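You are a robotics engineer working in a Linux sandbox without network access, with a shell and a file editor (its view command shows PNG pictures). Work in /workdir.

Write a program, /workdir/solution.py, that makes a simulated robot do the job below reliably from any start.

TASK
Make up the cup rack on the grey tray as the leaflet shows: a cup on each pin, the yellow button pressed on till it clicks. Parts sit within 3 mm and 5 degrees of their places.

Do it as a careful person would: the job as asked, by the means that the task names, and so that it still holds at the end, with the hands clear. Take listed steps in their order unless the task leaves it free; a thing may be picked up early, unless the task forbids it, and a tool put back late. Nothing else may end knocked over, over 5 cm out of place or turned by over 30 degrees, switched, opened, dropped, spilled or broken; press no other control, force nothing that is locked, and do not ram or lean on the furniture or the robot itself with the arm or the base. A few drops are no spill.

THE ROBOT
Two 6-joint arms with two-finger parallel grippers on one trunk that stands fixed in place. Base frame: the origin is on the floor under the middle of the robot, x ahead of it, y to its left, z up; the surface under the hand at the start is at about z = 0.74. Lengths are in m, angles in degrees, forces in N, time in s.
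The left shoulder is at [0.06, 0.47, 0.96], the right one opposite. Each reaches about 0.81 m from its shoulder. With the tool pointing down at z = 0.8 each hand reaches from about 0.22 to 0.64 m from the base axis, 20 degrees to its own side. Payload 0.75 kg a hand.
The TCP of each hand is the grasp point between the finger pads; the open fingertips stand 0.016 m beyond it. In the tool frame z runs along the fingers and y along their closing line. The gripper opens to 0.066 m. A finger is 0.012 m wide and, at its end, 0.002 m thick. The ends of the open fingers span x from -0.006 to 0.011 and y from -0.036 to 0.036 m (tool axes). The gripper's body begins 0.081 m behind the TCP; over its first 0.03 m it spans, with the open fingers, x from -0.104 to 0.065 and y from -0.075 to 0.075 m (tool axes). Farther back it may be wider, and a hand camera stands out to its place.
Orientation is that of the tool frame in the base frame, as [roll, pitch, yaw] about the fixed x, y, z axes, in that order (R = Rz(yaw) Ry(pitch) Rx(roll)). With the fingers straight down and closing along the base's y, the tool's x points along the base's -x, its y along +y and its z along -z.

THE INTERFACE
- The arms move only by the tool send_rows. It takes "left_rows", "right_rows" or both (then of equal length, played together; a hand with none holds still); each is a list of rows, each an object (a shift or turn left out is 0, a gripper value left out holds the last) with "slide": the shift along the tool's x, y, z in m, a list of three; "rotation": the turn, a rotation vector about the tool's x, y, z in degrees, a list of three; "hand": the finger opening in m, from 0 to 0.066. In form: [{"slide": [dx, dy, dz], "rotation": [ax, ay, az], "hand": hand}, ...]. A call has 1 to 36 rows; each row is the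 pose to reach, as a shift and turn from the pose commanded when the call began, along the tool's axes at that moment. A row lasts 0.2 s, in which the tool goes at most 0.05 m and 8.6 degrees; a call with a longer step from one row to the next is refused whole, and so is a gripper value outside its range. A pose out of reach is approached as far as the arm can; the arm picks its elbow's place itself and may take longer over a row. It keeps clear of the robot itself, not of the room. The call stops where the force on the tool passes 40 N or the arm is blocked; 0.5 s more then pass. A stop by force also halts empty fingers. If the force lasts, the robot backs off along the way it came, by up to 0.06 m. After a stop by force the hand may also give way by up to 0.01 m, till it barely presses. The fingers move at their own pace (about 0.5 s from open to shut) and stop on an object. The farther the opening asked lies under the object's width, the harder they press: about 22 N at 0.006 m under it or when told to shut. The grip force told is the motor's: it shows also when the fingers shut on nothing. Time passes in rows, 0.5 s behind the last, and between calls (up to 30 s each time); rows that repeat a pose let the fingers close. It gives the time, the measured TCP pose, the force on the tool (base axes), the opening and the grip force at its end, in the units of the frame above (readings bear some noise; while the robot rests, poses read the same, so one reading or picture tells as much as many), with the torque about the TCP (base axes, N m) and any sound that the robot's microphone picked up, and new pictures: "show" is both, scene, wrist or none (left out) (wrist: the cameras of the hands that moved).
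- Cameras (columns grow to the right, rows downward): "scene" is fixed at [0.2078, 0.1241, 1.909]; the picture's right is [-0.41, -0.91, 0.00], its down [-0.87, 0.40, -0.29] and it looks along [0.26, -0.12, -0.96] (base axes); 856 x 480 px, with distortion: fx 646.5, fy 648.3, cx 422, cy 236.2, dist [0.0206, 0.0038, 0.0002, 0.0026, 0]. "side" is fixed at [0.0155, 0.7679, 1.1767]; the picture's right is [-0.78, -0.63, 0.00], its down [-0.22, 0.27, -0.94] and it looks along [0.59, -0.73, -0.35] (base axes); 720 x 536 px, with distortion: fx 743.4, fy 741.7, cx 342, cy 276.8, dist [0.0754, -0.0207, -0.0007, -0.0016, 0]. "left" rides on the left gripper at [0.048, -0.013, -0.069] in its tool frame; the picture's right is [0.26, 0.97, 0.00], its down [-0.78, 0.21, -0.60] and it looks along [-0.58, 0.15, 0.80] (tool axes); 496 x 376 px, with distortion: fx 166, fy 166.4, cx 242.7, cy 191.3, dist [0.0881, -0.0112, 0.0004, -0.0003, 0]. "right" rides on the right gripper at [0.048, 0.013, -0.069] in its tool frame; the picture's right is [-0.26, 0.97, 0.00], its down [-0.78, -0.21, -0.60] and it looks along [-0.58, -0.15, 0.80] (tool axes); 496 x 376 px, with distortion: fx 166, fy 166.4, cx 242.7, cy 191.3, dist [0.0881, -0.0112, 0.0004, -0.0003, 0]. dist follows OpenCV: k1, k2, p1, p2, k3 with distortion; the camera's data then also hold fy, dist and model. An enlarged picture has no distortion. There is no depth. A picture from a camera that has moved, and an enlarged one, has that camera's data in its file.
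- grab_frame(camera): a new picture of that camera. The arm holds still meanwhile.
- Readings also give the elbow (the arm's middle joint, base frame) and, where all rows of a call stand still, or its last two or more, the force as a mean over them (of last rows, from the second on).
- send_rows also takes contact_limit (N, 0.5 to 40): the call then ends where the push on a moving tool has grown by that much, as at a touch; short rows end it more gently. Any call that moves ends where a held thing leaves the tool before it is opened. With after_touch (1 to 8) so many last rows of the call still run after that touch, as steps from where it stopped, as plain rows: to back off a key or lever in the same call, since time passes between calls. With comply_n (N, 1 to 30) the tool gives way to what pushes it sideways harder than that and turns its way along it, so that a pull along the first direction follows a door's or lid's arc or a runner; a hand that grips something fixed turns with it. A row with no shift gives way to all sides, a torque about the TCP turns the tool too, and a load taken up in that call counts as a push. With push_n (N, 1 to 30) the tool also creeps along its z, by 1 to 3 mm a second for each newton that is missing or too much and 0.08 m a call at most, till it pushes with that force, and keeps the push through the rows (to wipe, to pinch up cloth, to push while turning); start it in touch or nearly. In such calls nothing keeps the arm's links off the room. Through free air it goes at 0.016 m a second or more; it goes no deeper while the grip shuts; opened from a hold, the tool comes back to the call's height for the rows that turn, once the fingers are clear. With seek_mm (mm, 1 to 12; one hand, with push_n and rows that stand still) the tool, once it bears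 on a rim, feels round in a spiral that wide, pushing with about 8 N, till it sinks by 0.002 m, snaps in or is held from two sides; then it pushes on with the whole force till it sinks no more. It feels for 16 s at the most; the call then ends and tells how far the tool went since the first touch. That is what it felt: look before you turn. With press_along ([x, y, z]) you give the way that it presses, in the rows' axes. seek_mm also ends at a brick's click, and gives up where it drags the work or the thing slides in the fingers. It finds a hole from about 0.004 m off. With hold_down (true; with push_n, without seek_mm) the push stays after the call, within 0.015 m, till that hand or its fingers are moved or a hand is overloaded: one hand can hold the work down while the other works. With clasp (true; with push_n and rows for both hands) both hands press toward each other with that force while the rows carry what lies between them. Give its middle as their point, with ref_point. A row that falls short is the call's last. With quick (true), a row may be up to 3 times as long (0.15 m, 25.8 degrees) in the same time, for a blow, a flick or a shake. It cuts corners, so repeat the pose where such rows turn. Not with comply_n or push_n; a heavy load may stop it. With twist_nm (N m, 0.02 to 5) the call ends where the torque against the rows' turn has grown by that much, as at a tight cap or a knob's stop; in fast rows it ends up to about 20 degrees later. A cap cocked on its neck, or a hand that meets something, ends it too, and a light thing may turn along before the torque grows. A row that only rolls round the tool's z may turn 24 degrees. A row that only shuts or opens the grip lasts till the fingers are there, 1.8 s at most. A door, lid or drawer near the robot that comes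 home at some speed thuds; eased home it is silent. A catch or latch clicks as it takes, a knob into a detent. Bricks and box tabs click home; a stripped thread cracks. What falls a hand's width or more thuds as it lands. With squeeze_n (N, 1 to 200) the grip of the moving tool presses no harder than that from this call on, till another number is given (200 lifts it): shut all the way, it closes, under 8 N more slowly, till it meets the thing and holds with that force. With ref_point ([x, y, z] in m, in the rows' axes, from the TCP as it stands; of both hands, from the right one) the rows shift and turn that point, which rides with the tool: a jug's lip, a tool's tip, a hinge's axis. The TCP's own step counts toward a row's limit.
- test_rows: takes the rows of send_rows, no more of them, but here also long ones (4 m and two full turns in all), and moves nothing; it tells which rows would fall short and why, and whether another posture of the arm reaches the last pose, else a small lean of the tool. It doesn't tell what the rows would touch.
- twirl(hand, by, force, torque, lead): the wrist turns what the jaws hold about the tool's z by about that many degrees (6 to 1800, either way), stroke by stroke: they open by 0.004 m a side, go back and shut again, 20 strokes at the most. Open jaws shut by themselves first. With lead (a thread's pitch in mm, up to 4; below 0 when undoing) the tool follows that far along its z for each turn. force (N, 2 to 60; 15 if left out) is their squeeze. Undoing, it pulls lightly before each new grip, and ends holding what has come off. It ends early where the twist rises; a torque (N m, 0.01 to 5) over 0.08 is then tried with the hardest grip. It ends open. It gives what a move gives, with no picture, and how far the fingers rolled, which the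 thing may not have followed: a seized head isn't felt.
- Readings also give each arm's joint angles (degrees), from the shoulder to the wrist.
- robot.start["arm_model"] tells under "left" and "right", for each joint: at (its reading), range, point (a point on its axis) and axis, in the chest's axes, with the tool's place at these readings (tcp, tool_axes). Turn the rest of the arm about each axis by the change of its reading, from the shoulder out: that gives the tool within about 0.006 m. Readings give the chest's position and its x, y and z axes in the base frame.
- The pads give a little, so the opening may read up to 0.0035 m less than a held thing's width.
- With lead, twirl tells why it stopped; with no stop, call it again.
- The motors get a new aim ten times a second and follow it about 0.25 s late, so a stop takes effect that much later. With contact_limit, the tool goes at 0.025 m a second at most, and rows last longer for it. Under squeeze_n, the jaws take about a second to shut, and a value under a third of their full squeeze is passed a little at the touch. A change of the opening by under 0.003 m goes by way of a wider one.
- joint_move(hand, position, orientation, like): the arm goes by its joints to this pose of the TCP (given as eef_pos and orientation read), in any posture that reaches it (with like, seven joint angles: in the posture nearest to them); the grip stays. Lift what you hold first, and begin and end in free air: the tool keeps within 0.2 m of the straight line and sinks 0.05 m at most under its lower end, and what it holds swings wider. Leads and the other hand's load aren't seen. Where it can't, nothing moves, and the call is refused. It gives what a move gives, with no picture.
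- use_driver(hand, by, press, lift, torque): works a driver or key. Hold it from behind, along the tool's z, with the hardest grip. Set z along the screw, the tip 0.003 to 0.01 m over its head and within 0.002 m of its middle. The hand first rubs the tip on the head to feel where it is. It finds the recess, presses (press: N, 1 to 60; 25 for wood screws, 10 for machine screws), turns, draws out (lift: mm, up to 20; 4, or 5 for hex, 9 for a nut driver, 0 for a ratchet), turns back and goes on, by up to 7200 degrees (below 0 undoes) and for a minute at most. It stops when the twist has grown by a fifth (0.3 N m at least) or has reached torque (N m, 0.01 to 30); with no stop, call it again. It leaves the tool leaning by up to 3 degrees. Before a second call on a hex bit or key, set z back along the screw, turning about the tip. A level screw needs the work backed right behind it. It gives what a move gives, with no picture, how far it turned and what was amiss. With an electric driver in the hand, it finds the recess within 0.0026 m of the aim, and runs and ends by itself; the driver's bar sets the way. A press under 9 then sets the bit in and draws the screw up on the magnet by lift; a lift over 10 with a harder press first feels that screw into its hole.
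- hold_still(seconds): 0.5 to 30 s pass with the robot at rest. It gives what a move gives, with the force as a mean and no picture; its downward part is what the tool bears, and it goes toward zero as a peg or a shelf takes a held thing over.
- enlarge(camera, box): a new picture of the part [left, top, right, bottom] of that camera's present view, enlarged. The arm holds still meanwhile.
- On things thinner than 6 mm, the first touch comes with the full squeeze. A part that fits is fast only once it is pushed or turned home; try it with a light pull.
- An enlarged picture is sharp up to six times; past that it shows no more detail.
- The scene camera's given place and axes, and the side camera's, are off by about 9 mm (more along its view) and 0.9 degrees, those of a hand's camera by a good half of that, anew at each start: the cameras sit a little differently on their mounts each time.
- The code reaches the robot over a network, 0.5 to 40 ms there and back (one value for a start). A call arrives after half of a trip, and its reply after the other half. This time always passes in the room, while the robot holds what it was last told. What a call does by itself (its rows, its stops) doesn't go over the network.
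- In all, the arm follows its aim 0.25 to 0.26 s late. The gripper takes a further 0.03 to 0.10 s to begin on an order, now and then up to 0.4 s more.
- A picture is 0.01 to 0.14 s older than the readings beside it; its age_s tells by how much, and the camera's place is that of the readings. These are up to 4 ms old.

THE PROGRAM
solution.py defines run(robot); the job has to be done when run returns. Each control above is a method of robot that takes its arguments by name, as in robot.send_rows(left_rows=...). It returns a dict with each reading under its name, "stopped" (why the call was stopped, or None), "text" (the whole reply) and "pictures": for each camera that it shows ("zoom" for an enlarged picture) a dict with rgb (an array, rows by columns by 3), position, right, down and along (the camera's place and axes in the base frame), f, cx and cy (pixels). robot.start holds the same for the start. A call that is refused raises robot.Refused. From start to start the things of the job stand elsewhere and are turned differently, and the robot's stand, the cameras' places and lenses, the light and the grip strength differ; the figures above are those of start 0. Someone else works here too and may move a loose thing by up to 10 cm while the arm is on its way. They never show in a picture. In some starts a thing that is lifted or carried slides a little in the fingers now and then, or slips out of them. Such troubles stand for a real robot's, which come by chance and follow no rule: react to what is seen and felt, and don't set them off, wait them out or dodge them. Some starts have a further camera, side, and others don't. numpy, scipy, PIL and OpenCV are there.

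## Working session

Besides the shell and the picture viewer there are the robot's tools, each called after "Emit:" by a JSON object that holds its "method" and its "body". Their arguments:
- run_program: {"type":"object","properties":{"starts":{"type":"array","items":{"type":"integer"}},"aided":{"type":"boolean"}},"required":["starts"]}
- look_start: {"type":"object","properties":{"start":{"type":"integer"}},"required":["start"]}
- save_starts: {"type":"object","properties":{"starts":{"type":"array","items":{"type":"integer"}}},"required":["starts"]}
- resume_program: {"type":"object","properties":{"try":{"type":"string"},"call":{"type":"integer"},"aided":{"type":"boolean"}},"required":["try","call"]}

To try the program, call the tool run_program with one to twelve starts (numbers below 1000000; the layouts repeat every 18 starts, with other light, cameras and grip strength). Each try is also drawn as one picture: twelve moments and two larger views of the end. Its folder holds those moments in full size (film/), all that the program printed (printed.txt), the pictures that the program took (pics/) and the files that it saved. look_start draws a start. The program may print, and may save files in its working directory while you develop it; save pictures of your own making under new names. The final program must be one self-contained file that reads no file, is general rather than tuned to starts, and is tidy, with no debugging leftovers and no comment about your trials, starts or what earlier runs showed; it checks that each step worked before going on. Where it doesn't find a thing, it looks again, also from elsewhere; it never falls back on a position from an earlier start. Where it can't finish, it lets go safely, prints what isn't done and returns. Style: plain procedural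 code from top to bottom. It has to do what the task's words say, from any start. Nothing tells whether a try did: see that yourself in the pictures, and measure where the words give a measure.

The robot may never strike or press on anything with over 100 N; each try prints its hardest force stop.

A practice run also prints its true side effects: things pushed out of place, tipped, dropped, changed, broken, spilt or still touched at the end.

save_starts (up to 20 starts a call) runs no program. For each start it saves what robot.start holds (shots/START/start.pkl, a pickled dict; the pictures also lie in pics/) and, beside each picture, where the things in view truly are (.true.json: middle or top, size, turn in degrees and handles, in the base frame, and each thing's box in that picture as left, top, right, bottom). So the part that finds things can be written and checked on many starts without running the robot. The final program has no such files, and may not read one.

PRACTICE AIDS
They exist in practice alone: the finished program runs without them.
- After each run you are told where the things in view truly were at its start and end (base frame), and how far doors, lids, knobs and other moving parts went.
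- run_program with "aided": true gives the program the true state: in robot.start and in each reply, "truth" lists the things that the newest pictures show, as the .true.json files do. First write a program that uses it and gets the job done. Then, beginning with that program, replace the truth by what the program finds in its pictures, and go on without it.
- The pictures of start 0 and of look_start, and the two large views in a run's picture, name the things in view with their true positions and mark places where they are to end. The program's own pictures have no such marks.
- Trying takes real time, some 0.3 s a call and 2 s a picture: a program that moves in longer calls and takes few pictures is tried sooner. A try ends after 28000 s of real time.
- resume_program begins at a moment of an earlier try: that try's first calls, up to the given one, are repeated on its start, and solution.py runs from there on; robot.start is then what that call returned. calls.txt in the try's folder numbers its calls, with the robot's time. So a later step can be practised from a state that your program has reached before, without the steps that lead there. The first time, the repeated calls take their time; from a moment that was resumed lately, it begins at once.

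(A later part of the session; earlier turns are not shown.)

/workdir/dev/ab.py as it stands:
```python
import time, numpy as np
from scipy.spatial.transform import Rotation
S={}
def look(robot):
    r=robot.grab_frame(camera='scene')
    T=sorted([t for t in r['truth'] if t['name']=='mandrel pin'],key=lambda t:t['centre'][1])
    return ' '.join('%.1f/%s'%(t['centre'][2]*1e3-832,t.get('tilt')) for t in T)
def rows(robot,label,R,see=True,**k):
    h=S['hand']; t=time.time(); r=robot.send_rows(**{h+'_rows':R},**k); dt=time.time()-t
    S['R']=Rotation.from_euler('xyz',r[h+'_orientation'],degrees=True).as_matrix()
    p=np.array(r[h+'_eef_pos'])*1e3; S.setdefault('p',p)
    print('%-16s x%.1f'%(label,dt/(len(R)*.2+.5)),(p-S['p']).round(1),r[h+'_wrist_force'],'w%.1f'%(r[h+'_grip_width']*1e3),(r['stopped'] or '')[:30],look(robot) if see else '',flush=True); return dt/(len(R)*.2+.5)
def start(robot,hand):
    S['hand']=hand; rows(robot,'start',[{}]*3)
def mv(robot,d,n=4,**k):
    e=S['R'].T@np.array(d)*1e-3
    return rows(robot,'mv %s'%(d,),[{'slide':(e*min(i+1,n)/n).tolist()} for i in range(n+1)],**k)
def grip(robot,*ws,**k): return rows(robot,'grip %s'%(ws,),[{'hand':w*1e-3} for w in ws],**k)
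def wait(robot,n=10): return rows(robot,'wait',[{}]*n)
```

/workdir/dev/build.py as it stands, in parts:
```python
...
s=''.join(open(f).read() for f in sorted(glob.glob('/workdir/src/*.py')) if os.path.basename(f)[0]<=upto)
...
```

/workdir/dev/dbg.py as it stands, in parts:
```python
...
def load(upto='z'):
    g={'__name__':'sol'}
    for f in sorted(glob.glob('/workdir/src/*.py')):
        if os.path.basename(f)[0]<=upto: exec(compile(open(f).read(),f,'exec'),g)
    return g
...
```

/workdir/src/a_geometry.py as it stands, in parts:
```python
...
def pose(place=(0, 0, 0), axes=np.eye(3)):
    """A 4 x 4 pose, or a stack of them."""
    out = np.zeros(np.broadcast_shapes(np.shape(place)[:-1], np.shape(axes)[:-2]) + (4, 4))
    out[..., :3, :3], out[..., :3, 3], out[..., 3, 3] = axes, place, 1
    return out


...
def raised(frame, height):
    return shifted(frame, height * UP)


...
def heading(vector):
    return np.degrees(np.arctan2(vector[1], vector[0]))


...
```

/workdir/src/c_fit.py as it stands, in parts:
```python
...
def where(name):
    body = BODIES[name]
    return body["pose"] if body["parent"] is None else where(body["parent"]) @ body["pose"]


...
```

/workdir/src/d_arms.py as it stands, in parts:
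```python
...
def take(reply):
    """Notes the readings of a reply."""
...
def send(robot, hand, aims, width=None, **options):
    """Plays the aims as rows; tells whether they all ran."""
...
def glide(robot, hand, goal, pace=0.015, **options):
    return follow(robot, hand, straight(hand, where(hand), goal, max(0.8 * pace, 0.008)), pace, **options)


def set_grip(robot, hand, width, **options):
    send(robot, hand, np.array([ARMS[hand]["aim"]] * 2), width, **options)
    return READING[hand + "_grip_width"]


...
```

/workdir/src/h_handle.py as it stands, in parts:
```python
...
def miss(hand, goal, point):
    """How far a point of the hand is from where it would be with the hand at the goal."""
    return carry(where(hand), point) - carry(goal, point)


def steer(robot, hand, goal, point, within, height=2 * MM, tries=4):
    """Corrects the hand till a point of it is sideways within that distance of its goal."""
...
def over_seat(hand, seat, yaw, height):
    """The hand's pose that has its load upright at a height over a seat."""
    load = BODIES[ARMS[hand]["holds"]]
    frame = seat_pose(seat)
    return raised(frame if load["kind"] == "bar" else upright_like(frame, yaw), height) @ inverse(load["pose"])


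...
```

Emit:
{"method": "resume_program", "body": {"try": "027_start109", "call": 285, "aided": true}}

```text
start 109: the program ran to its end; ended at 482 s after 73 calls; force stops 0; side effects: mk pin2 is still touched; picture: runs/028_start109/film.png
truly, at the start (base frame, m): rack bar middle [0.628, -0.213, 0.749], turned -96.0 degrees; mandrel pin middle [0.4, -0.465, 0.824], turned -64.0 degrees; trimmed cup middle [0.573, 0.107, 0.784], turned 28.0 degrees; mandrel pin middle [0.453, -0.438, 0.824], turned -64.0 degrees; trimmed cup middle [0.299, -0.189, 0.784], turned 160.0 degrees; mandrel pin middle [0.507, -0.411, 0.824], turned -64.0 degrees; trimmed cup middle [0.289, 0.182, 0.784], turned -46.0 degrees; mandrel pin middle [0.453, -0.505, 0.824], turned -64.0 degrees; trimmed cup middle [0.463, 0.203, 0.784], turned -133.0 degrees; mandrel pin middle [0.507, -0.478, 0.824], turned -64.0 degrees; trimmed cup middle [0.656, 0.112, 0.784], turned -98.0 degrees; lot button middle [0.332, -0.333, 0.748], turned 128.0 degrees; pin block middle [0.467, -0.465, 0.755], turned -64.0 degrees; grey set-up tray middle [0.488, -0.14, 0.761], turned -90.0 degrees; core plate middle [0.443, -0.73, 0.749], turned -90.0 degrees; stripper plate middle [0.538, -0.73, 0.745], turned -90.0 degrees
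truly, at the end (base frame, m): rack bar middle [0.488, -0.14, 0.769], turned -90.0 degrees; mandrel pin middle [0.488, -0.28, 0.832], turned -40.0 degrees; trimmed cup middle [0.573, 0.107, 0.784], turned 28.0 degrees; mandrel pin middle [0.488, -0.21, 0.832], turned -55.0 degrees; trimmed cup middle [0.299, -0.189, 0.784], turned 160.0 degrees; mandrel pin middle [0.487, -0.002, 0.833], turned -12.0 degrees; trimmed cup middle [0.289, 0.182, 0.784], turned -46.0 degrees; mandrel pin middle [0.488, -0.14, 0.832], turned -52.0 degrees; trimmed cup middle [0.463, 0.203, 0.784], turned -133.0 degrees; mandrel pin middle [0.488, -0.07, 0.832], turned -49.0 degrees; trimmed cup middle [0.656, 0.112, 0.784], turned -98.0 degrees; lot button middle [0.442, -0.035, 0.766], turned 117.0 degrees; grey set-up tray middle [0.488, -0.14, 0.761], turned -90.0 degrees; leaflet middle [0.813, -0.095, 0.873], turned -87.0 degrees; brown mailer right front ear middle [0.376, 0.775, 0.741], turned to -0.0 degrees (shut 90.0, open 0.0); brown mailer front wall middle [0.375, 0.89, 0.741], turned to 0.0 degrees (shut 90.0, open 0.0)
truly, parts that move: brown mailer right front ear turns from 90 (shut) to 0 (open) degrees: -0 at the start, -0 to -0 on the way, -0 at the end; brown mailer front wall turns from 90 (shut) to 0 (open) degrees: 0 at the start, 0 to 0 on the way, 0 at the end
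3.6] w15.1  0.0/0 0.0/0 0.0/0 0.0/0 1.0/0
wait             x2.8 [ 0.2  0.7 -0.4] [-7.7, -6.5, 3.8] w15.1  0.0/0 0.0/0 0.0/0 0.0/0 1.0/0
mv (4, 0, 0)     x2.0 [ 0.6  1.2 -0.4] [-12.1, -11.8, 4.1] w15.1  0.0/0 0.0/0 0.0/0 0.0/0 1.0/0
mv (-4, 0, 0)    x2.0 [ 0.8  1.  -0.6] [9.3, 8.8, 8.2] w15.1  0.0/0 0.0/0 0.0/0 0.0/0 1.0/0
mv (-4, 0, 0)    x2.1 [ 0.1  0.5 -0.8] [11.7, 11.3, 5.9] w15.1  0.0/0 0.0/0 0.0/0 0.0/0 1.0/0
mv (4, 0, 0)     x1.9 [-0.3 -0.2 -0.3] [-9.9, -9.8, 3.1] w15.1  0.0/0 0.0/0 0.0/0 0.0/0 1.0/1
mv (0, 4, 0)     x2.0 [ 0.7  1.  -0.6] [-12.4, -12.0, 5.3] w15.1  0.0/0 0.0/0 0.0/0 0.0/0 1.0/0
mv (0, -4, 0)    x2.5 [ 0.9  1.3 -0.7] [8.6, 8.2, 9.5] w15.1  0.0/0 0.0/0 0.0/0 0.0/0 1.0/0
mv (0, -4, 0)    x2.3 [ 0.5  0.7 -0.7] [11.4, 12.7, 6.6] w15.1  0.0/0 0.0/0 0.0/0 0.0/0 1.0/0
mv (0, 4, 0)     x2.3 [ 0.2  0.5 -0.7] [-9.9, -10.1, 2.9] w15.1  0.0/0 0.0/0 0.0/0 0.0/0 1.0/0
mv (8, 0, 0)     x3.0 [ 2.4  2.6 -0.4] [-14.4, -13.1, 6.6] w15.1  0.0/0 0.0/0 0.0/0 0.0/0 1.0/1
mv (-8, 0, 0)    x3.0 [ 1.6  1.7 -0.8] [10.1, 10.4, 7.1] w15.1  0.0/0 0.0/0 0.0/0 0.0/0 1.0/0
mv (-8, 0, 0)    x2.0 [-1.2 -1.2 -0.4] [12.5, 11.3, 5.9] w15.1  0.0/0 0.0/0 0.0/0 0.0/0 1.0/2
mv (8, 0, 0)     x2.8 [-0.8 -0.5 -0.5] [-10.9, -11.7, 5.6] w15.1  0.0/0 0.0/0 0.0/0 0.0/0 1.0/1
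mv (0, 8, 0)     x2.6 [ 2.   3.1 -0.6] [-13.4, -13.5, 5.4] w15.1  0.0/0 0.0/0 0.0/0 0.0/0 1.0/1
mv (0, -8, 0)    x2.6 [ 0.9  1.9 -0.9] [10.9, 10.9, 6.5] w15.1  0.0/0 0.0/0 0.0/0 0.0/0 1.0/0
mv (0, -8, 0)    x2.6 [-1.4 -2.3 -0.8] [10.9, 12.4, 6.6] w15.1  0.0/0 0.0/0 0.0/0 0.0/0 1.0/3
mv (0, 8, 0)     x2.7 [-0.4 -1.  -1. ] [-11.5, -10.6, 4.8] w15.1  0.0/0 0.0/0 0.0/0 0.0/0 1.0/2
mv (14, 0, 0)    x2.4 [ 4.4  5.7 -0.8] [-15.1, -13.0, 5.8] w15.1  0.0/0 0.0/0 0.0/0 0.0/0 1.0/4
mv (-14, 0, 0)   x2.1 [ 1.4  1.4 -1.8] [10.8, 10.4, 7.8] w15.1  0.0/0 0.0/0 0.0/0 0.0/0 1.0/0
mv (-14, 0, 0)   x2.3 [-3.3 -3.9 -1.3] [12.8, 10.2, 6.3] w15.1  0.0/0 0.0/0 0.0/0 0.0/0 1.0/5
mv (14, 0, 0)    x2.7 [-0.7 -0.3 -1.7] [-12.4, -10.9, 5.6] w15.1  0.0/0 0.0/0 0.0/0 0.0/0 1.0/1
mv (0, 14, 0)    x1.9 [ 3.8  7.5 -1.5] [-14.8, -17.2, 6.2] w15.1  0.0/0 0.0/0 0.0/0 0.0/0 1.0/5
mv (0, -14, 0)   x2.4 [ 1.   2.4 -2.6] [9.9, 10.6, 7.0] w15.1  0.0/0 0.0/0 0.0/0 0.0/0 1.0/1
mv (0, -14, 0)   x2.6 [-2.8 -4.6 -2.1] [12.3, 13.4, 5.5] w15.1  0.0/0 0.0/0 0.0/0 0.0/0 1.0/5
mv (0, 14, 0)    x2.2 [-0.7 -2.  -2.5] [-6.2, -5.9, 5.2] w15.1  0.0/0 0.0/0 0.0/0 0.0/0 1.0/2
wait             x2.7 [-0.7 -1.9 -2.5] [-2.9, -4.7, 5.5] w15.1  0.0/0 0.0/0 0.0/0 0.0/0 1.0/2
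```

```bash
cd /workdir; head -14 runs/028_start109/printed.txt | cut -c1-700
```

```text
start            x2.2 [0. 0. 0.] [0.3, 0.7, 7.6] w15.1  0.0/0 0.0/0 0.0/0 0.0/0 1.0/1
wait             x2.1 [0.1 0.  0. ] [0.1, 0.1, 6.6] w15.1  0.0/0 0.0/0 0.0/0 0.0/0 1.0/1
[{'name': 'rack bar', 'centre': [0.488, -0.14, 0.769], 'size': [0.34, 0.04, 0.018], 'yaw': -90.0, 'tilt': 0, 'foot_top_z': [0.76, 0.778]}, {'name': 'mandrel pin', 'centre': [0.487, -0.279, 0.832], 'size': [0.03, 0.03, 0.143], 'yaw': -41.0, 'tilt': 0, 'foot_top_z': [0.761, 0.904]}]
mv (0, 0, 6)     x2.6 [-1.2 -1.2  0.5] [-11.4, -10.7, 1.3] w15.1  0.0/0 0.0/0 0.0/0 0.0/0 1.0/2
wait             x2.3 [-1.2 -1.3  0.5] [-9.6, -9.5, 1.6] w15.1  0.0/0 0.0/0 0.0/0 0.0/0 1.0/2
mv (0, 0, -6)    x2.1 [-0.3 -0.6  0.2] [-3.1, -3.1, 6.8] w15.1  0.0/0 0.0/0 0.0/0 0.0/0 1.0/1
mv (0, 0, -6)    x2.3 [1.1 1.4 0. ] [3.9, 2.7, 10.9] w15.1  0.0/0 0.0/0 0.0/0 0.0/0 1.0/1
wait             x2.0 [1.2 1.5 0. ] [3.1, 3.8, 11.4] w15.1  0.0/0 0.0/0 0.0/0 0.0/0 1.0/1
mv (0, 0, -8)    x2.0 [ 2.2  3.7 -0.1] [6.5, 6.1, 14.6] w15.1  0.0/0 0.0/0 0.0/0 0.0/0 1.0/2
wait             x2.0 [ 2.2  3.9 -0.1] [3.8, 4.6, 14.5] w15.1  0.0/0 0.0/0 0.0/0 0.0/0 1.0/2
mv (0, 0, 14)    x2.5 [ 0.2  0.8 -0.4] [-10.1, -8.7, 3.6] w15.1  0.0/0 0.0/0 0.0/0 0.0/0 1.0/0
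wait             x2.8 [ 0.2  0.7 -0.4] [-7.7, -6.5, 3.8] w15.1  0.0/0 0.0/0 0.0/0 0.0/0 1.0/0
mv (4, 0, 0)     x2.0 [ 0.6  1.2 -0.4] [-12.1, -11.8, 4.1] w15.1  0.0/0 0.0/0 0.0/0 0.0/0 1.0/0
mv (-4, 0, 0)    x2.0 [ 0.8  1.  -0.6] [9.3, 8.8, 8.2] w15.1  0.0/0 0.0/0 0.0/0 0.0/0 1.0/0
```

```bash
cd /workdir; cat dev/ab.py - > solution.py <<'E'
def cyc(robot):
    grip(robot,33,33,see=False); a=wait(robot,8)
    if a>1.8:
        if wait(robot,10)>1.8: wait(robot,10); raise SystemExit
def run(robot):
  try:
    start(robot,'right'); cyc(robot); grip(robot,0,0,see=False)
    for a in (8,14):
        for d in ((a,0,0),(-a,0,0),(0,a,0),(0,-a,0)):
            mv(robot,d); cyc(robot); mv(robot,tuple(-x for x in d),see=False); grip(robot,0,0,see=False)
    for h in (14,18,22):
        mv(robot,(0,0,h)); cyc(robot); mv(robot,(0,0,-h),see=False); grip(robot,0,0,see=False)
  except SystemExit: pass
E
```

```text
(no output)
```

Emit:
{"method": "resume_program", "body": {"try": "027_start109", "call": 285, "aided": true}}

```text
start 109: the program ran to its end; ended at 459 s after 36 calls; force stops 0; side effects: mk pin1 does not stay where it was left; mk pin3 does not stay where it was left; mk pin0 does not stay where it was left; mk pin4 does not stay where it was left; mk bar does not stay where it was left; mk pin2 does not stay where it was left; picture: runs/029_start109/film.png
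truly, at the start (base frame, m): rack bar middle [0.628, -0.213, 0.749], turned -96.0 degrees; mandrel pin middle [0.4, -0.465, 0.824], turned -64.0 degrees; trimmed cup middle [0.573, 0.107, 0.784], turned 28.0 degrees; mandrel pin middle [0.453, -0.438, 0.824], turned -64.0 degrees; trimmed cup middle [0.299, -0.189, 0.784], turned 160.0 degrees; mandrel pin middle [0.507, -0.411, 0.824], turned -64.0 degrees; trimmed cup middle [0.289, 0.182, 0.784], turned -46.0 degrees; mandrel pin middle [0.453, -0.505, 0.824], turned -64.0 degrees; trimmed cup middle [0.463, 0.203, 0.784], turned -133.0 degrees; mandrel pin middle [0.507, -0.478, 0.824], turned -64.0 degrees; trimmed cup middle [0.656, 0.112, 0.784], turned -98.0 degrees; lot button middle [0.332, -0.333, 0.748], turned 128.0 degrees; pin block middle [0.467, -0.465, 0.755], turned -64.0 degrees; grey set-up tray middle [0.488, -0.14, 0.761], turned -90.0 degrees; core plate middle [0.443, -0.73, 0.749], turned -90.0 degrees; stripper plate middle [0.538, -0.73, 0.745], turned -90.0 degrees
truly, at the end (base frame, m): rack bar middle [0.487, -0.143, 0.769], turned -90.0 degrees; mandrel pin middle [0.49, -0.281, 0.833], turned -32.0 degrees; trimmed cup middle [0.573, 0.107, 0.784], turned 28.0 degrees; mandrel pin middle [0.487, -0.214, 0.833], turned -147.0 degrees; trimmed cup middle [0.299, -0.189, 0.784], turned 160.0 degrees; mandrel pin middle [0.487, -0.004, 0.833], turned 30.0 degrees; trimmed cup middle [0.289, 0.182, 0.784], turned -46.0 degrees; mandrel pin middle [0.486, -0.147, 0.833], turned 12.0 degrees; trimmed cup middle [0.463, 0.203, 0.784], turned -133.0 degrees; mandrel pin middle [0.485, -0.072, 0.833], turned -80.0 degrees; trimmed cup middle [0.656, 0.112, 0.784], turned -98.0 degrees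; lot button middle [0.441, -0.038, 0.766], turned 117.0 degrees; grey set-up tray middle [0.488, -0.143, 0.761], turned -90.0 degrees; leaflet middle [0.813, -0.095, 0.873], turned -87.0 degrees; brown mailer right front ear middle [0.376, 0.775, 0.741], turned to -0.0 degrees (shut 90.0, open 0.0); brown mailer front wall middle [0.375, 0.89, 0.741], turned to 0.0 degrees (shut 90.0, open 0.0)
truly, parts that move: brown mailer right front ear turns from 90 (shut) to 0 (open) degrees: -0 at the start, -0 to -0 on the way, -0 at the end; brown mailer front wall turns from 90 (shut) to 0 (open) degrees: 0 at the start, 0 to 0 on the way, 0 at the end
start            x2.1 [0. 0. 0.] [0.3, 0.7, 7.6] w15.1  0.0/0 0.0/0 0.0/0 0.0/0 1.0/1
grip (33, 33)    x2.6 [-0.4 -0.4 -0.3] [-2.9, -3.1, -0.8] w33.2  
wait             x1.2 [-0.4 -0.3 -0.2] [-2.3, -1.8, -0.9] w33.2  0.0/0 0.0/0 0.0/0 0.0/0 0.0/0
grip (0, 0)      x2.9 [ 0.  -0.2 -0.1] [6.1, 5.4, 2.1] w15.1  
mv (8, 0, 0)     x3.1 [2.2 2.6 0.3] [-14.6, -12.8, 5.7] w15.1  0.0/0 0.0/0 0.0/0 0.0/0 1.0/2
grip (33, 33)    x5.3 [2.  2.5 0.3] [-3.7, -4.9, -0.8] w33.2  
wait             x1.1 [2.1 2.6 0.4] [-3.8, -3.4, -0.6] w33.2  0.0/0 0.0/0 0.0/0 0.0/0 0.0/0
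mv (-8, 0, 0)    x1.3 [ -1.2  -3.6 -15.2] [9.7, 8.5, 0.3] w33.2  
grip (0, 0)      x2.3 [ -1.2  -3.8 -16.1] [13.9, 13.2, 1.9] w15.0  
mv (-8, 0, 0)    x2.1 [ -3.2  -6.3 -15.8] [15.6, 13.8, 0.4] w15.1  0.0/0 0.0/0 0.0/0 0.0/0 1.0/2
grip (33, 33)    x6.2 [ -2.7  -5.8 -16.3] [0.7, 0.7, 0.3] w33.2  
wait             x1.0 [ -2.7  -5.8 -16.4] [0.9, 0.8, -0.6] w33.2  0.0/0 0.0/0 0.0/0 0.0/0 0.0/0
mv (8, 0, 0)     x1.3 [ -2.4  -4.8 -10.6] [-13.4, -13.0, -0.3] w33.2  
grip (0, 0)      x2.6 [ -2.   -4.7 -10.6] [-12.8, -12.7, 0.6] w15.1  
mv (0, 8, 0)     x2.5 [  0.4  -0.4 -10. ] [-13.8, -15.1, 0.5] w15.1  0.0/0 0.0/0 0.0/0 0.0/0 1.0/4
grip (33, 33)    x2.1 [-0.2  2.  -9.5] [-1.7, -1.6, 1.7] w33.2  
wait             x0.7 [-0.3  2.1 -9.7] [-3.6, -4.7, 1.0] w33.2  0.0/0 0.0/0 0.0/0 0.0/0 0.0/0
mv (0, -8, 0)    x1.5 [ -5.1  -2.8 -23.5] [15.1, 15.9, -2.4] w33.2  
grip (0, 0)      x2.6 [ -2.2  -4.8 -21.5] [4.3, 5.3, 1.0] w15.0  
mv (0, -8, 0)    x2.0 [ -3.3  -7.5 -21. ] [15.0, 16.1, 0.1] w15.0  0.0/0 0.0/0 0.0/0 0.0/0 1.0/4
grip (33, 33)    x6.1 [ -3.7  -7.9 -21.5] [-6.0, -6.2, 0.0] w33.0  
wait             x3.2 [ -4.7  -6.2 -21.2] [-1.0, -2.0, 0.2] w33.0  1.0/3 1.0/5 1.0/4 1.0/1 2.0/6
wait             x2.7 [ -2.9  -7.6 -20.7] [-2.8, -2.9, -0.2] w33.0  1.0/2 1.0/1 2.0/6 1.0/3 1.0/4
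wait             x2.7 [ -2.6  -7.6 -20.4] [-1.4, -1.5, 0.4] w33.0  1.0/4 2.0/4 1.0/5 1.0/3 1.0/3
```

```bash
cd /workdir; cat runs/029_start109/calls.txt | tail -12; cat dev/ab.py - > solution.py <<'E'
def run(robot):
    start(robot,'right'); grip(robot,0,0); wait(robot,5)
    for k in range(5):
        mv(robot,(0,0,-12)); wait(robot,5)
    wait(robot,10)
E
```

```text
310 445.9 s grab_frame
311 447.5 s send_rows
312 448.6 s send_rows
313 450.2 s send_rows
314 450.2 s grab_frame
315 452.0 s send_rows
316 454.1 s send_rows
317 454.2 s grab_frame
318 456.8 s send_rows
319 456.8 s grab_frame
320 459.4 s send_rows
321 459.4 s grab_frame
```

Emit:
{"method": "resume_program", "body": {"try": "029_start109", "call": 315, "aided": true}}

```text
start 109: the program ran to its end; ended at 474 s after 28 calls; force stops 4, the hardest at 40 N; side effects: mk pin2 is still touched; picture: runs/030_start109/film.png
truly, at the start (base frame, m): rack bar middle [0.628, -0.213, 0.749], turned -96.0 degrees; mandrel pin middle [0.4, -0.465, 0.824], turned -64.0 degrees; trimmed cup middle [0.573, 0.107, 0.784], turned 28.0 degrees; mandrel pin middle [0.453, -0.438, 0.824], turned -64.0 degrees; trimmed cup middle [0.299, -0.189, 0.784], turned 160.0 degrees; mandrel pin middle [0.507, -0.411, 0.824], turned -64.0 degrees; trimmed cup middle [0.289, 0.182, 0.784], turned -46.0 degrees; mandrel pin middle [0.453, -0.505, 0.824], turned -64.0 degrees; trimmed cup middle [0.463, 0.203, 0.784], turned -133.0 degrees; mandrel pin middle [0.507, -0.478, 0.824], turned -64.0 degrees; trimmed cup middle [0.656, 0.112, 0.784], turned -98.0 degrees; lot button middle [0.332, -0.333, 0.748], turned 128.0 degrees; pin block middle [0.467, -0.465, 0.755], turned -64.0 degrees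; grey set-up tray middle [0.488, -0.14, 0.761], turned -90.0 degrees; core plate middle [0.443, -0.73, 0.749], turned -90.0 degrees; stripper plate middle [0.538, -0.73, 0.745], turned -90.0 degrees
truly, at the end (base frame, m): rack bar middle [0.494, -0.136, 0.769], turned -92.0 degrees; mandrel pin middle [0.49, -0.271, 0.833], turned 32.0 degrees; trimmed cup middle [0.573, 0.107, 0.784], turned 28.0 degrees; mandrel pin middle [0.492, -0.205, 0.833], turned 98.0 degrees; trimmed cup middle [0.299, -0.189, 0.784], turned 160.0 degrees; mandrel pin middle [0.501, 0.006, 0.833], turned 39.0 degrees; trimmed cup middle [0.289, 0.182, 0.784], turned -46.0 degrees; mandrel pin middle [0.498, -0.134, 0.835], turned -103.0 degrees; trimmed cup middle [0.463, 0.203, 0.784], turned -133.0 degrees; mandrel pin middle [0.498, -0.066, 0.833], turned -19.0 degrees; trimmed cup middle [0.656, 0.112, 0.784], turned -98.0 degrees; lot button middle [0.452, -0.03, 0.766], turned 115.0 degrees; grey set-up tray middle [0.494, -0.136, 0.761], turned -92.0 degrees; leaflet middle [0.813, -0.095, 0.873], turned -87.0 degrees; brown mailer right front ear middle [0.376, 0.775, 0.741], turned to -0.0 degrees (shut 90.0, open 0.0); brown mailer front wall middle [0.375, 0.89, 0.741], turned to 0.0 degrees (shut 90.0, open 0.0)
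truly, parts that move: brown mailer right front ear turns from 90 (shut) to 0 (open) degrees: -0 at the start, -0 to -0 on the way, -0 at the end; brown mailer front wall turns from 90 (shut) to 0 (open) degrees: 0 at the start, 0 to 0 on the way, 0 at the end
start            x3.5 [0. 0. 0.] [-1.8, -2.0, 0.5] w33.0  1.0/4 0.0/0 1.0/3 1.0/1 3.0/3
grip (0, 0)      x3.9 [ 4.9 -4.4  1.6] [-0.6, -0.6, 0.5] w0.0  1.0/3 2.0/4 2.0/2 1.0/1 2.0/4
wait             x3.9 [ 2.4 -1.5  2.2] [-1.3, -1.3, 1.5] w0.0  2.0/4 2.0/5 2.0/7 1.0/0 2.0/5
mv (0, 0, -12)   x3.8 [ 2.1 -2.2  0. ] [4.0, 4.3, 2.3] w0.0  1.0/5 1.0/4 1.0/2 1.0/0 1.0/4
wait             x3.0 [ 1.3 -1.6  0.6] [0.6, 2.6, 2.1] w0.0  1.0/4 1.0/4 1.0/3 1.0/0 1.0/3
mv (0, 0, -12)   x3.3 [ 3.8 -0.9 -1.6] [-3.1, -2.3, 8.7] w0.0  2.0/3 2.0/1 2.0/1 1.0/1 1.0/2
wait             x4.4 [ 3.1 -0.4 -0.9] [-0.9, -0.1, -0.4] w0.0  1.0/0 2.0/2 1.0/5 1.0/2 1.0/1
mv (0, 0, -12)   x3.6 [ 3.6  0.6 -1.2] [4.9, 17.2, -0.6] w0.0 stopped in row 5 (right hand): 3.0/2 2.0/4 4.0/7 1.0/4 1.0/2
wait             x3.7 [3.6 1.2 0. ] [2.9, 2.5, 1.6] w0.0  1.0/4 1.0/4 0.0/0 1.0/3 1.0/1
mv (0, 0, -12)   x2.8 [ 5.7  3.1 -1.2] [1.5, 1.8, 3.4] w0.0  1.0/2 1.0/4 1.0/1 1.0/3 1.0/4
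wait             x2.8 [ 4.9  2.  -1.2] [-8.3, -8.7, 1.9] w0.0 stopped in row 4 (right hand): 2.0/3 3.0/3 2.0/2 2.0/1 1.0/3
mv (0, 0, -12)   x3.1 [7.4 2.6 0.4] [-2.7, -1.3, 2.2] w0.0 stopped in row 4 (right hand): 3.0/3 2.0/1 2.0/1 1.0/1 2.0/4
wait             x2.3 [6.5 2.4 1.5] [0.5, 0.6, -0.2] w0.0 stopped in row 3 (right hand): 2.0/6 1.0/3 3.0/4 1.0/2 1.0/2
wait             x2.7 [6.2 3.5 3.5] [-1.0, -0.7, 0.6] w0.0  2.0/3 1.0/1 1.0/3 1.0/2 1.0/2
```

```bash
cd /workdir; grep -E "c3(19|2[0-9]|3[01]) " runs/027_start109/trace.txt | cut -c1-150; cat dev/build.py; sed -n 1,12p dev/dbg.py | cut -c1-200
```

```text
[99 c319 566s]     send_rows r {'n': 3} t463 [ 484.1 -283.3  971.1] F [-8.8, -3.9, -3.3] w41.5 33.2   
[99 c319 566s]       err [-2.2 -0.9 -2.1] dq [-0.1  1.   1.5  0.5  3.2 -0.5] q [23. 10. 96.  2. 56.  1.] way [-1  1 -1  1  1 -1]
[99 c320 567s]     send_rows r {'n': 3} t465 [ 485.7 -282.6  969.9] F [-2.0, -1.3, 1.0] w41.5 32.8   
[99 c320 567s]       err [-0.3 -0.  -1.2] dq [ 0.1  2.  -1.   0.1  1.6  0.7] q [23. 11. 96.  2. 55.  1.] way [-1  1  1 -1 -1  1]
[99 c321 569s]     send_rows r {'n': 3} t466 [ 484.9 -283.1  974.2] F [-0.8, 0.5, -6.3] w41.5 33.1   
[99 c321 569s]       err [-0.8 -0.4  1.7] dq [-0.1 -2.8  0.7 -0.1  1.7  0.6] q [23. 10. 96.  2. 55.  1.] way [-1 -1 -1 -1  1 -1]
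[99 c321 569s] << centre True
[99 c322 571s]     send_rows r {'n': 8} t468 [ 487.7 -282.2  958. ] F [0.6, 1.5, 2.6] w41.5 33.3   
[99 c322 571s]       err [2.3 0.6 0.5] dq [ 0.2  1.5 -2.2 -1.2 -2.6 -1.2] q [23. 11. 97.  2. 52.  1.] way [-1  1  1 -1 -1 -1]
[99 c323 575s]     send_rows r {'n': 10} t470 [ 488.4 -282.9  887.2] F [1.7, 1.8, 3.2] w41.5 33.1   
[99 c323 575s]       err [ 2.7  0.7 -0.6] dq [-0.4  1.8 -0.1  0.3 -7.  -5.9] q [ 23.  17. 104.   2.  40.   0.] way [-1  1  1 -1 -1 -1]
[99 c324 577s]     send_rows r {'n': 5} t472 [ 489.3 -283.   883.5] F [0.3, -1.5, 11.0] w41.3 33.0   
[99 c324 577s]       err [3.8 0.5 2.6] dq [-0.4 -1.3 -1.7 -2.4 -4.8  1.7] q [ 23.  17. 104.   2.  39.   1.] way [ 1  1  1 -1 -1  1]
[100 c326 579s]   locate cup 5 0.82 step [-1.1 -0.4  0.  -0.5  1.4 -0. ] sd [0.2 0.1 0.1 0.1 0.1 1.5] cup 5:294/0.8
[101 c326 580s]   locate right 0.79 step [ 0.4  0.2  0.2 -0.  -0.1 -0.1] sd [0.8 0.9 0.4 0.1 0.1 0.2] tray:241/0.9 bar:204/0.8 block:76/0.8 pin 2:257/
[101 c326 580s] << off_seat cup 5 2.7 [ 2.5  0.3 -0.7 -0.5  0.4]
[101 c326 580s] << lower (True, array([ 2.5,  0.3, -0.7, -0.5,  0.4]))
[101 c327 582s]     send_rows r {'n': 2} t473 [ 489.3 -282.9  883.4] F [-1.3, -3.4, 8.8] w41.7 17.5   
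[101 c328 584s]     send_rows r {'n': 2} t475 [ 486.6 -282.6  876.7] F [1.2, -0.8, 3.3] w43.0 0.1   
[101 c329 585s]     send_rows r {'n': 2} t476 [ 486.4 -282.7  876.4] F [2.5, 0.0, 3.0] w46.9 0.0   
[101 c330 586s]     send_rows r {'n': 2} t477 [ 486.  -283.1  876.4] F [1.7, 0.5, 2.7] w55.1 0.1   
[101 c331 588s]     send_rows r {'n': 11} t480 [ 464.6 -291.5  944. ] F [1.2, -0.1, -4.9] w55.1 0.1   
[101 c331 588s]       err [0.9 0.2 2.1] dq [-0.5 -2.1 -0.6  0.9 -1.4  1.1] q [ 23.   8. 105.   2.  49.   1.] way [ 1 -1 -1 -1  1  1]
import sys,glob,os
# usage: build.py [upto] [extra files...]
upto=sys.argv[1] if len(sys.argv)>1 else 'z'
s=''.join(open(f).read() for f in sorted(glob.glob('/workdir/src/*.py')) if os.path.basename(f)[0]<=upto)
for f in sys.argv[2:]: s+='\n'+open(f).read()
open('/workdir/solution.py','w').write(s.rstrip()+'\n'); compile(s,'solution.py','exec'); print(len(s.splitlines()),'lines')
import numpy as np, cv2, glob, pickle, sys, os
np.set_printoptions(precision=2,suppress=True,linewidth=200)
def load(upto='z'):
    g={'__name__':'sol'}
    for f in sorted(glob.glob('/workdir/src/*.py')):
        if os.path.basename(f)[0]<=upto: exec(compile(open(f).read(),f,'exec'),g)
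    return g
def overlay(g,view,names,s=2,reach=1.5,gain=1.5):
    im=np.clip(view['image'][:,:,::-1]*gain,0,255).astype('u1'); im=cv2.resize(im,None,fx=s,fy=s,interpolation=cv2.INTER_CUBIC)
    for n in names:
        rows=g['samples'](view,n)
        if not len(rows): continue
```

```bash
cd /workdir; cat > dev/xs.py <<'E'
import pickle, time
np.set_printoptions(precision=1,suppress=True,linewidth=200)
class Stop(Exception): pass
class Timed:
    def __init__(s,r): s._r=r; s.log=[]; s.t=r.start.get('time'); s.n=0
    def __getattr__(s,n):
        f=getattr(s._r,n)
        if n in('start','Refused'): return f
        def call(**k):
            t=time.time(); r=f(**k); dt=time.time()-t; s.n+=1
            if 'time' in r:
                if n=='send_rows' and s.t: s.log.append(dt/max(r['time']-s.t,.5))
                s.t=r['time']
            return r
        return call
    def rates(s):
        o=' '.join('%.1f'%x for x in s.log); s.log=[]; return o
def restore(robot,run,number):
    e=[s for s in pickle.load(open('/workdir/runs/%s/states.pkl'%run,'rb')) if s[0]==number][0]
    BODIES.update(e[1]); ARMS.update(e[2])
    for n,p in e[-1].items(): BODIES[n]['pose']=p
    r=Timed(robot); take(r.hold_still(seconds=0.5)); return r
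def pins(robot):
    T=sorted([t for t in robot.grab_frame(camera='scene')['truth'] if t['name']=='mandrel pin'],key=lambda t:t['centre'][1])
    return [t['tilt'] for t in T]
def calm(robot,hand,label,n=5):
    send(robot,hand,np.array([ARMS[hand]['aim']]*n)); a=robot.log[-1]; print(robot.n,label,robot.rates(),flush=True)
    if a>1.7:
        send(robot,hand,np.array([ARMS[hand]['aim']]*10)); p=pins(robot); print('   ?',robot.rates(),p)
        if sum(p)>6: raise Stop
def run(robot):
    try: test(robot)
    except Stop: print('JITTER')
E
cat > dev/x5.py <<'E'
def test(robot):
    robot=restore(robot,'027_start109',101); h='right'; name=ARMS[h]['holds']; seat=('pin 3',pose((0,0,.058)))
    ARMS[h]['bears']=0.3
    G=over_seat(h,seat,heading(where(name)[:3,0]),0)
    for z in (4,4,4,4,8,8,8,8,14,14,14,14,22,22,22,40,40):
        glide(robot,h,raised(G,z*MM+8*MM),0.006); glide(robot,h,raised(G,z*MM),0.005,free=False)
        e=miss(h,G,BODIES[name]['pose'][:3,3])*1e3
        set_grip(robot,h,0.055); calm(robot,h,'drop %s'%e)
        steer(robot,h,G,pad('cup')[:3,3],1.3*MM,1.5*MM); set_grip(robot,h,0)
E
python3 dev/build.py h dev/xs.py dev/x5.py
```

```text
1494 lines
```

Emit:
{"method": "resume_program", "body": {"try": "027_start109", "call": 326, "aided": true}}

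```text
start 109: the program ran to its end; ended at 639 s after 120 calls; force stops 0; side effects: mk pin3 does not stay where it was left; mk pin4 does not stay where it was left; picture: runs/031_start109/film.png
truly, at the start (base frame, m): rack bar middle [0.628, -0.213, 0.749], turned -96.0 degrees; mandrel pin middle [0.4, -0.465, 0.824], turned -64.0 degrees; trimmed cup middle [0.573, 0.107, 0.784], turned 28.0 degrees; mandrel pin middle [0.453, -0.438, 0.824], turned -64.0 degrees; trimmed cup middle [0.299, -0.189, 0.784], turned 160.0 degrees; mandrel pin middle [0.507, -0.411, 0.824], turned -64.0 degrees; trimmed cup middle [0.289, 0.182, 0.784], turned -46.0 degrees; mandrel pin middle [0.453, -0.505, 0.824], turned -64.0 degrees; trimmed cup middle [0.463, 0.203, 0.784], turned -133.0 degrees; mandrel pin middle [0.507, -0.478, 0.824], turned -64.0 degrees; trimmed cup middle [0.656, 0.112, 0.784], turned -98.0 degrees; lot button middle [0.332, -0.333, 0.748], turned 128.0 degrees; pin block middle [0.467, -0.465, 0.755], turned -64.0 degrees; grey set-up tray middle [0.488, -0.14, 0.761], turned -90.0 degrees; core plate middle [0.443, -0.73, 0.749], turned -90.0 degrees; stripper plate middle [0.538, -0.73, 0.745], turned -90.0 degrees
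truly, at the end (base frame, m): rack bar middle [0.488, -0.141, 0.77], turned -90.0 degrees; mandrel pin middle [0.489, -0.28, 0.833], turned 104.0 degrees; trimmed cup middle [0.573, 0.107, 0.784], turned 28.0 degrees; mandrel pin middle [0.488, -0.21, 0.833], turned -34.0 degrees; trimmed cup middle [0.487, -0.28, 0.864], turned 47.0 degrees; mandrel pin middle [0.486, -0.001, 0.836], turned 30.0 degrees; trimmed cup middle [0.289, 0.182, 0.784], turned -46.0 degrees; mandrel pin middle [0.491, -0.14, 0.835], turned -13.0 degrees; trimmed cup middle [0.463, 0.203, 0.784], turned -133.0 degrees; mandrel pin middle [0.49, -0.066, 0.835], turned 33.0 degrees; trimmed cup middle [0.656, 0.112, 0.784], turned -98.0 degrees; lot button middle [0.441, -0.036, 0.766], turned 117.0 degrees; grey set-up tray middle [0.488, -0.141, 0.761], turned -90.0 degrees; pin block middle [0.467, -0.465, 0.755], turned -64.0 degrees; leaflet middle [0.813, -0.095, 0.873], turned -87.0 degrees; brown mailer right front ear middle [0.376, 0.775, 0.741], turned to -0.0 degrees (shut 90.0, open 0.0)
truly, parts that move: brown mailer right front ear turns from 90 (shut) to 0 (open) degrees: -0 at the start, -0 to -0 on the way, -0 at the end; brown mailer front wall turns from 90 (shut) to 0 (open) degrees: 0 at the start, 0 to 0 on the way, 0 at the end
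5 drop [ 2.6 -0.4  3. ] 2.3 2.3 1.8 1.3
14 drop [0.8 0.4 2.9] 1.2 1.3 1.2 1.3 2.5 2.6 2.6 1.4 1.0
21 drop [-1.5  0.6  1.6] 0.9 0.9 2.6 2.3 2.2 2.0 1.0
29 drop [-0.8 -0.2  1. ] 0.9 0.8 1.3 1.7 2.2 2.6 1.6 1.0
34 drop [1.  0.5 6.4] 2.1 2.9 1.8 1.7 1.0
41 drop [ 0.5 -0.2  7. ] 1.2 0.8 1.4 2.0 2.4 1.4 1.0
47 drop [-0.9  0.6  6.8] 1.1 2.1 2.1 2.4 1.3 1.1
56 drop [1.  0.1 7.8] 1.1 1.2 1.1 1.3 1.8 2.2 2.5 1.7 1.0
62 drop [ 0.   1.  12.6] 0.9 1.9 2.4 1.9 1.9 1.1
71 drop [ 1.6 -0.1 13.7] 1.1 1.1 0.8 0.9 1.7 2.3 1.6 1.6 1.2
79 drop [ 0.3 -0.1 13.6] 0.7 0.8 0.9 1.9 2.6 1.5 1.1 1.1
86 drop [ 0.7  0.1 13.7] 0.8 1.2 2.2 2.0 1.9 1.3 1.2
94 drop [ 1.7 -0.4 22.5] 0.9 0.9 0.8 2.3 2.7 2.2 1.9 1.0
103 drop [ 0.3  0.  19.6] 1.2 1.1 1.3 1.1 2.3 2.2 2.9 1.5 0.9
110 drop [ 1.1  1.3 22.4] 1.0 1.0 1.9 1.6 2.6 1.6 1.0
118 drop [ 0.7  1.4 39.4] 1.0 1.1 1.0 1.8 1.9 1.8 2.5 2.6
   ? 2.8 [2, 2, 2, 5, 1]
JITTER
```

```bash
cd /workdir; cat > dev/x5.py <<'E'
def test(robot):
    robot=restore(robot,'027_start109',90); h='right'; name=ARMS[h]['holds']; seat=('bar',pose((0,0.14,.001)))
    ARMS[h]['bears']=0.6
    G=over_seat(h,seat,heading(where(name)[:3,0]),0)
    for z in (2,2,2,2,2,2,3,3,3,3,3,3,5,5,5,5,5,8,8,8,8):
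        glide(robot,h,raised(G,z*MM+4*MM),0.006); glide(robot,h,raised(G,z*MM),0.005,free=False)
        e=miss(h,G,pad('pin')[:3,3])*1e3; p=pins(robot)
        set_grip(robot,h,0.033); calm(robot,h,'drop %s %s'%(e,p[-1]))
        steer(robot,h,G,pad('pin')[:3,3],1.3*MM,1.5*MM); set_grip(robot,h,0)
E
python3 dev/build.py h dev/xs.py dev/x5.py
```

```text
1494 lines
```

Emit:
{"method": "resume_program", "body": {"try": "027_start109", "call": 287, "aided": true}}

```text
start 109: the program ran to its end; ended at 465 s after 45 calls; force stops 0; side effects: mk pin3 does not stay where it was left; mk pin0 does not stay where it was left; mk pin4 does not stay where it was left; mk bar does not stay where it was left; mk pin2 does not stay where it was left; picture: runs/032_start109/film.png
truly, at the start (base frame, m): rack bar middle [0.628, -0.213, 0.749], turned -96.0 degrees; mandrel pin middle [0.4, -0.465, 0.824], turned -64.0 degrees; trimmed cup middle [0.573, 0.107, 0.784], turned 28.0 degrees; mandrel pin middle [0.453, -0.438, 0.824], turned -64.0 degrees; trimmed cup middle [0.299, -0.189, 0.784], turned 160.0 degrees; mandrel pin middle [0.507, -0.411, 0.824], turned -64.0 degrees; trimmed cup middle [0.289, 0.182, 0.784], turned -46.0 degrees; mandrel pin middle [0.453, -0.505, 0.824], turned -64.0 degrees; trimmed cup middle [0.463, 0.203, 0.784], turned -133.0 degrees; mandrel pin middle [0.507, -0.478, 0.824], turned -64.0 degrees; trimmed cup middle [0.656, 0.112, 0.784], turned -98.0 degrees; lot button middle [0.332, -0.333, 0.748], turned 128.0 degrees; pin block middle [0.467, -0.465, 0.755], turned -64.0 degrees; grey set-up tray middle [0.488, -0.14, 0.761], turned -90.0 degrees; core plate middle [0.443, -0.73, 0.749], turned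 -90.0 degrees; stripper plate middle [0.538, -0.73, 0.745], turned -90.0 degrees
truly, at the end (base frame, m): rack bar middle [0.488, -0.142, 0.769], turned -90.0 degrees; mandrel pin middle [0.488, -0.279, 0.833], turned -56.0 degrees; trimmed cup middle [0.573, 0.107, 0.784], turned 28.0 degrees; mandrel pin middle [0.493, -0.208, 0.833], turned 9.0 degrees; trimmed cup middle [0.299, -0.189, 0.784], turned 160.0 degrees; mandrel pin middle [0.489, 0.001, 0.833], turned -79.0 degrees; trimmed cup middle [0.289, 0.182, 0.784], turned -46.0 degrees; mandrel pin middle [0.49, -0.146, 0.833], turned -6.0 degrees; trimmed cup middle [0.463, 0.203, 0.784], turned -133.0 degrees; mandrel pin middle [0.485, -0.07, 0.833], turned 169.0 degrees; trimmed cup middle [0.656, 0.112, 0.784], turned -98.0 degrees; lot button middle [0.443, -0.035, 0.766], turned 117.0 degrees; grey set-up tray middle [0.489, -0.14, 0.761], turned -90.0 degrees; leaflet middle [0.813, -0.095, 0.873], turned -87.0 degrees; brown mailer right front ear middle [0.376, 0.775, 0.741], turned to -0.0 degrees (shut 90.0, open 0.0); brown mailer front wall middle [0.375, 0.89, 0.741], turned to 0.0 degrees (shut 90.0, open 0.0)
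truly, parts that move: brown mailer right front ear turns from 90 (shut) to 0 (open) degrees: -0 at the start, -0 to -0 on the way, -0 at the end; brown mailer front wall turns from 90 (shut) to 0 (open) degrees: 0 at the start, 0 to 0 on the way, 0 at the end
6 drop [-0.3 -0.7  5.6] 1 2.6 2.4 1.8 1.0
16 drop [ 0.2 -0.3  3.4] 2 1.1 1.4 1.0 1.0 2.1 2.2 2.4 2.0 1.0
23 drop [-0.3 -1.7  1.4] 1 1.1 1.7 2.5 2.3 1.8 0.9
33 drop [-0.1 -1.   0. ] 1 1.1 1.0 0.9 1.3 2.1 2.3 2.0 1.7 0.9
43 drop [-0.6 -1.   1.4] 1 0.9 0.7 0.7 0.7 1.7 1.7 1.7 2.3 2.5
   ? 2.6 [1, 5, 4, 4, 4]
JITTER
```

```bash
cd /workdir; cat > solution.py <<'E'
def go(robot,ws,slide=0,**k):
    t=robot.hold_still(seconds=0.5)['time']
    r=robot.send_rows(left_rows=[dict(hand=w*1e-3,slide=[0,0,slide*1e-3*(i+1)]) for i,w in enumerate(ws)],**k)
    print(ws,slide,k,'dt %.2f'%(r['time']-t),'w %.1f'%(r['left_grip_width']*1e3),r['left_grip_force'],[l for l in r['text'].split('\n') if l.split(':')[0] not in r and l.strip()])
def run(robot):
    go(robot,[20]); go(robot,[21]); go(robot,[24]); go(robot,[25,26,27,28,29,30]); go(robot,[31,32,33,34,35,36],0.1); go(robot,[37],0.1); go(robot,[41],0.1)
    go(robot,[15]); go(robot,[66],0.1);go(robot,[15]); go(robot,[66])
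    for s in (1,2,4,7):
        go(robot,[15],squeeze_n=200); go(robot,[66],0.1,squeeze_n=s); go(robot,[66]); go(robot,[0],0.1); go(robot,[0]);  go(robot,[66],0.1); go(robot,[66])
E
```

```text
(no output)
```

Emit:
{"method": "resume_program", "body": {"try": "027_start109", "call": 6}}

```text
start 109: the program ran to its end; ended at 111 s after 78 calls; force stops 0; side effects: none; picture: runs/033_start109/film.png
truly, at the start (base frame, m): rack bar middle [0.628, -0.213, 0.749], turned -96.0 degrees; mandrel pin middle [0.4, -0.465, 0.824], turned -64.0 degrees; trimmed cup middle [0.573, 0.107, 0.784], turned 28.0 degrees; mandrel pin middle [0.453, -0.438, 0.824], turned -64.0 degrees; trimmed cup middle [0.299, -0.189, 0.784], turned 160.0 degrees; mandrel pin middle [0.507, -0.411, 0.824], turned -64.0 degrees; trimmed cup middle [0.289, 0.182, 0.784], turned -46.0 degrees; mandrel pin middle [0.453, -0.505, 0.824], turned -64.0 degrees; trimmed cup middle [0.463, 0.203, 0.784], turned -133.0 degrees; mandrel pin middle [0.507, -0.478, 0.824], turned -64.0 degrees; trimmed cup middle [0.656, 0.112, 0.784], turned -98.0 degrees; lot button middle [0.332, -0.333, 0.748], turned 128.0 degrees; pin block middle [0.467, -0.465, 0.755], turned -64.0 degrees; grey set-up tray middle [0.488, -0.14, 0.761], turned -90.0 degrees; core plate middle [0.443, -0.73, 0.749], turned -90.0 degrees; stripper plate middle [0.538, -0.73, 0.745], turned -90.0 degrees
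truly, at the end (base frame, m): rack bar middle [0.628, -0.213, 0.749], turned -96.0 degrees; mandrel pin middle [0.4, -0.465, 0.824], turned -64.0 degrees; trimmed cup middle [0.573, 0.107, 0.784], turned 28.0 degrees; mandrel pin middle [0.453, -0.438, 0.824], turned -64.0 degrees; trimmed cup middle [0.299, -0.189, 0.784], turned 160.0 degrees; mandrel pin middle [0.507, -0.411, 0.824], turned -64.0 degrees; trimmed cup middle [0.289, 0.182, 0.784], turned -46.0 degrees; mandrel pin middle [0.453, -0.505, 0.824], turned -64.0 degrees; trimmed cup middle [0.463, 0.203, 0.784], turned -133.0 degrees; mandrel pin middle [0.507, -0.478, 0.824], turned -64.0 degrees; trimmed cup middle [0.656, 0.112, 0.784], turned -98.0 degrees; lot button middle [0.332, -0.333, 0.748], turned 128.0 degrees; brown mailer right front ear middle [0.376, 0.775, 0.741], turned to -0.0 degrees (shut 90.0, open 0.0); brown mailer front wall middle [0.375, 0.89, 0.741], turned to 0.0 degrees (shut 90.0, open 0.0); core plate middle [0.443, -0.73, 0.749], turned -90.0 degrees
truly, parts that move: brown mailer right front ear turns from 90 (shut) to 0 (open) degrees: -0 at the start, -0 to -0 on the way, -0 at the end; brown mailer front wall turns from 90 (shut) to 0 (open) degrees: 0 at the start, 0 to 0 on the way, 0 at the end
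[20] 0 {} dt 1.20 w 19.9 0.2 []
[21] 0 {} dt 1.30 w 20.7 0.1 []
[24] 0 {} dt 1.20 w 23.8 0.1 []
[25, 26, 27, 28, 29, 30] 0 {} dt 2.30 w 29.8 0.0 []
[31, 32, 33, 34, 35, 36] 0.1 {} dt 2.20 w 35.7 0.0 []
[37] 0.1 {} dt 1.20 w 36.6 0.0 []
[41] 0.1 {} dt 0.80 w 40.6 0.1 []
[15] 0 {} dt 1.00 w 14.6 0.1 []
[66] 0.1 {} dt 1.10 w 65.8 0.0 []
[15] 0 {} dt 1.10 w 14.5 0.0 []
[66] 0 {} dt 1.20 w 66.0 0.2 []
[15] 0 {'squeeze_n': 200} dt 1.00 w 14.8 0.1 []
[66] 0.1 {'squeeze_n': 1} dt 1.20 w 66.0 0.0 []
[66] 0 {} dt 0.70 w 66.0 0.1 []
[0] 0.1 {} dt 4.70 w 0.3 0.1 []
[0] 0 {} dt 0.80 w 0.3 0.1 []
[66] 0.1 {} dt 1.20 w 66.0 0.1 []
[66] 0 {} dt 0.70 w 66.0 0.0 []
[15] 0 {'squeeze_n': 200} dt 1.10 w 14.6 0.0 []
[66] 0.1 {'squeeze_n': 2} dt 1.10 w 65.6 0.0 []
[66] 0 {} dt 0.80 w 65.6 0.0 []
[0] 0.1 {} dt 4.80 w 0.0 8.7 []
[0] 0 {} dt 0.70 w 0.0 8.8 []
[66] 0.1 {} dt 1.10 w 66.0 0.1 []
[66] 0 {} dt 0.80 w 66.0 0.0 []
[15] 0 {'squeeze_n': 200} dt 1.20 w 15.0 0.1 []
[66] 0.1 {'squeeze_n': 4} dt 1.30 w 66.0 0.1 []
[66] 0 {} dt 0.70 w 66.0 0.0 []
[0] 0.1 {} dt 4.50 w 0.7 0.1 []
[0] 0 {} dt 0.80 w 0.7 0.1 []
[66] 0.1 {} dt 1.40 w 66.0 0.0 []
[66] 0 {} dt 0.70 w 66.0 0.1 []
[15] 0 {'squeeze_n': 200} dt 1.10 w 15.5 0.1 []
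[66] 0.1 {'squeeze_n': 7} dt 1.00 w 65.6 0.1 []
[66] 0 {} dt 0.80 w 65.6 0.1 []
[0] 0.1 {} dt 4.50 w 0.0 0.1 []
[0] 0 {} dt 0.70 w 0.0 0.1 []
[66] 0.1 {} dt 1.10 w 66.0 0.1 []
[66] 0 {} dt 0.80 w 66.0 0.2 []
```

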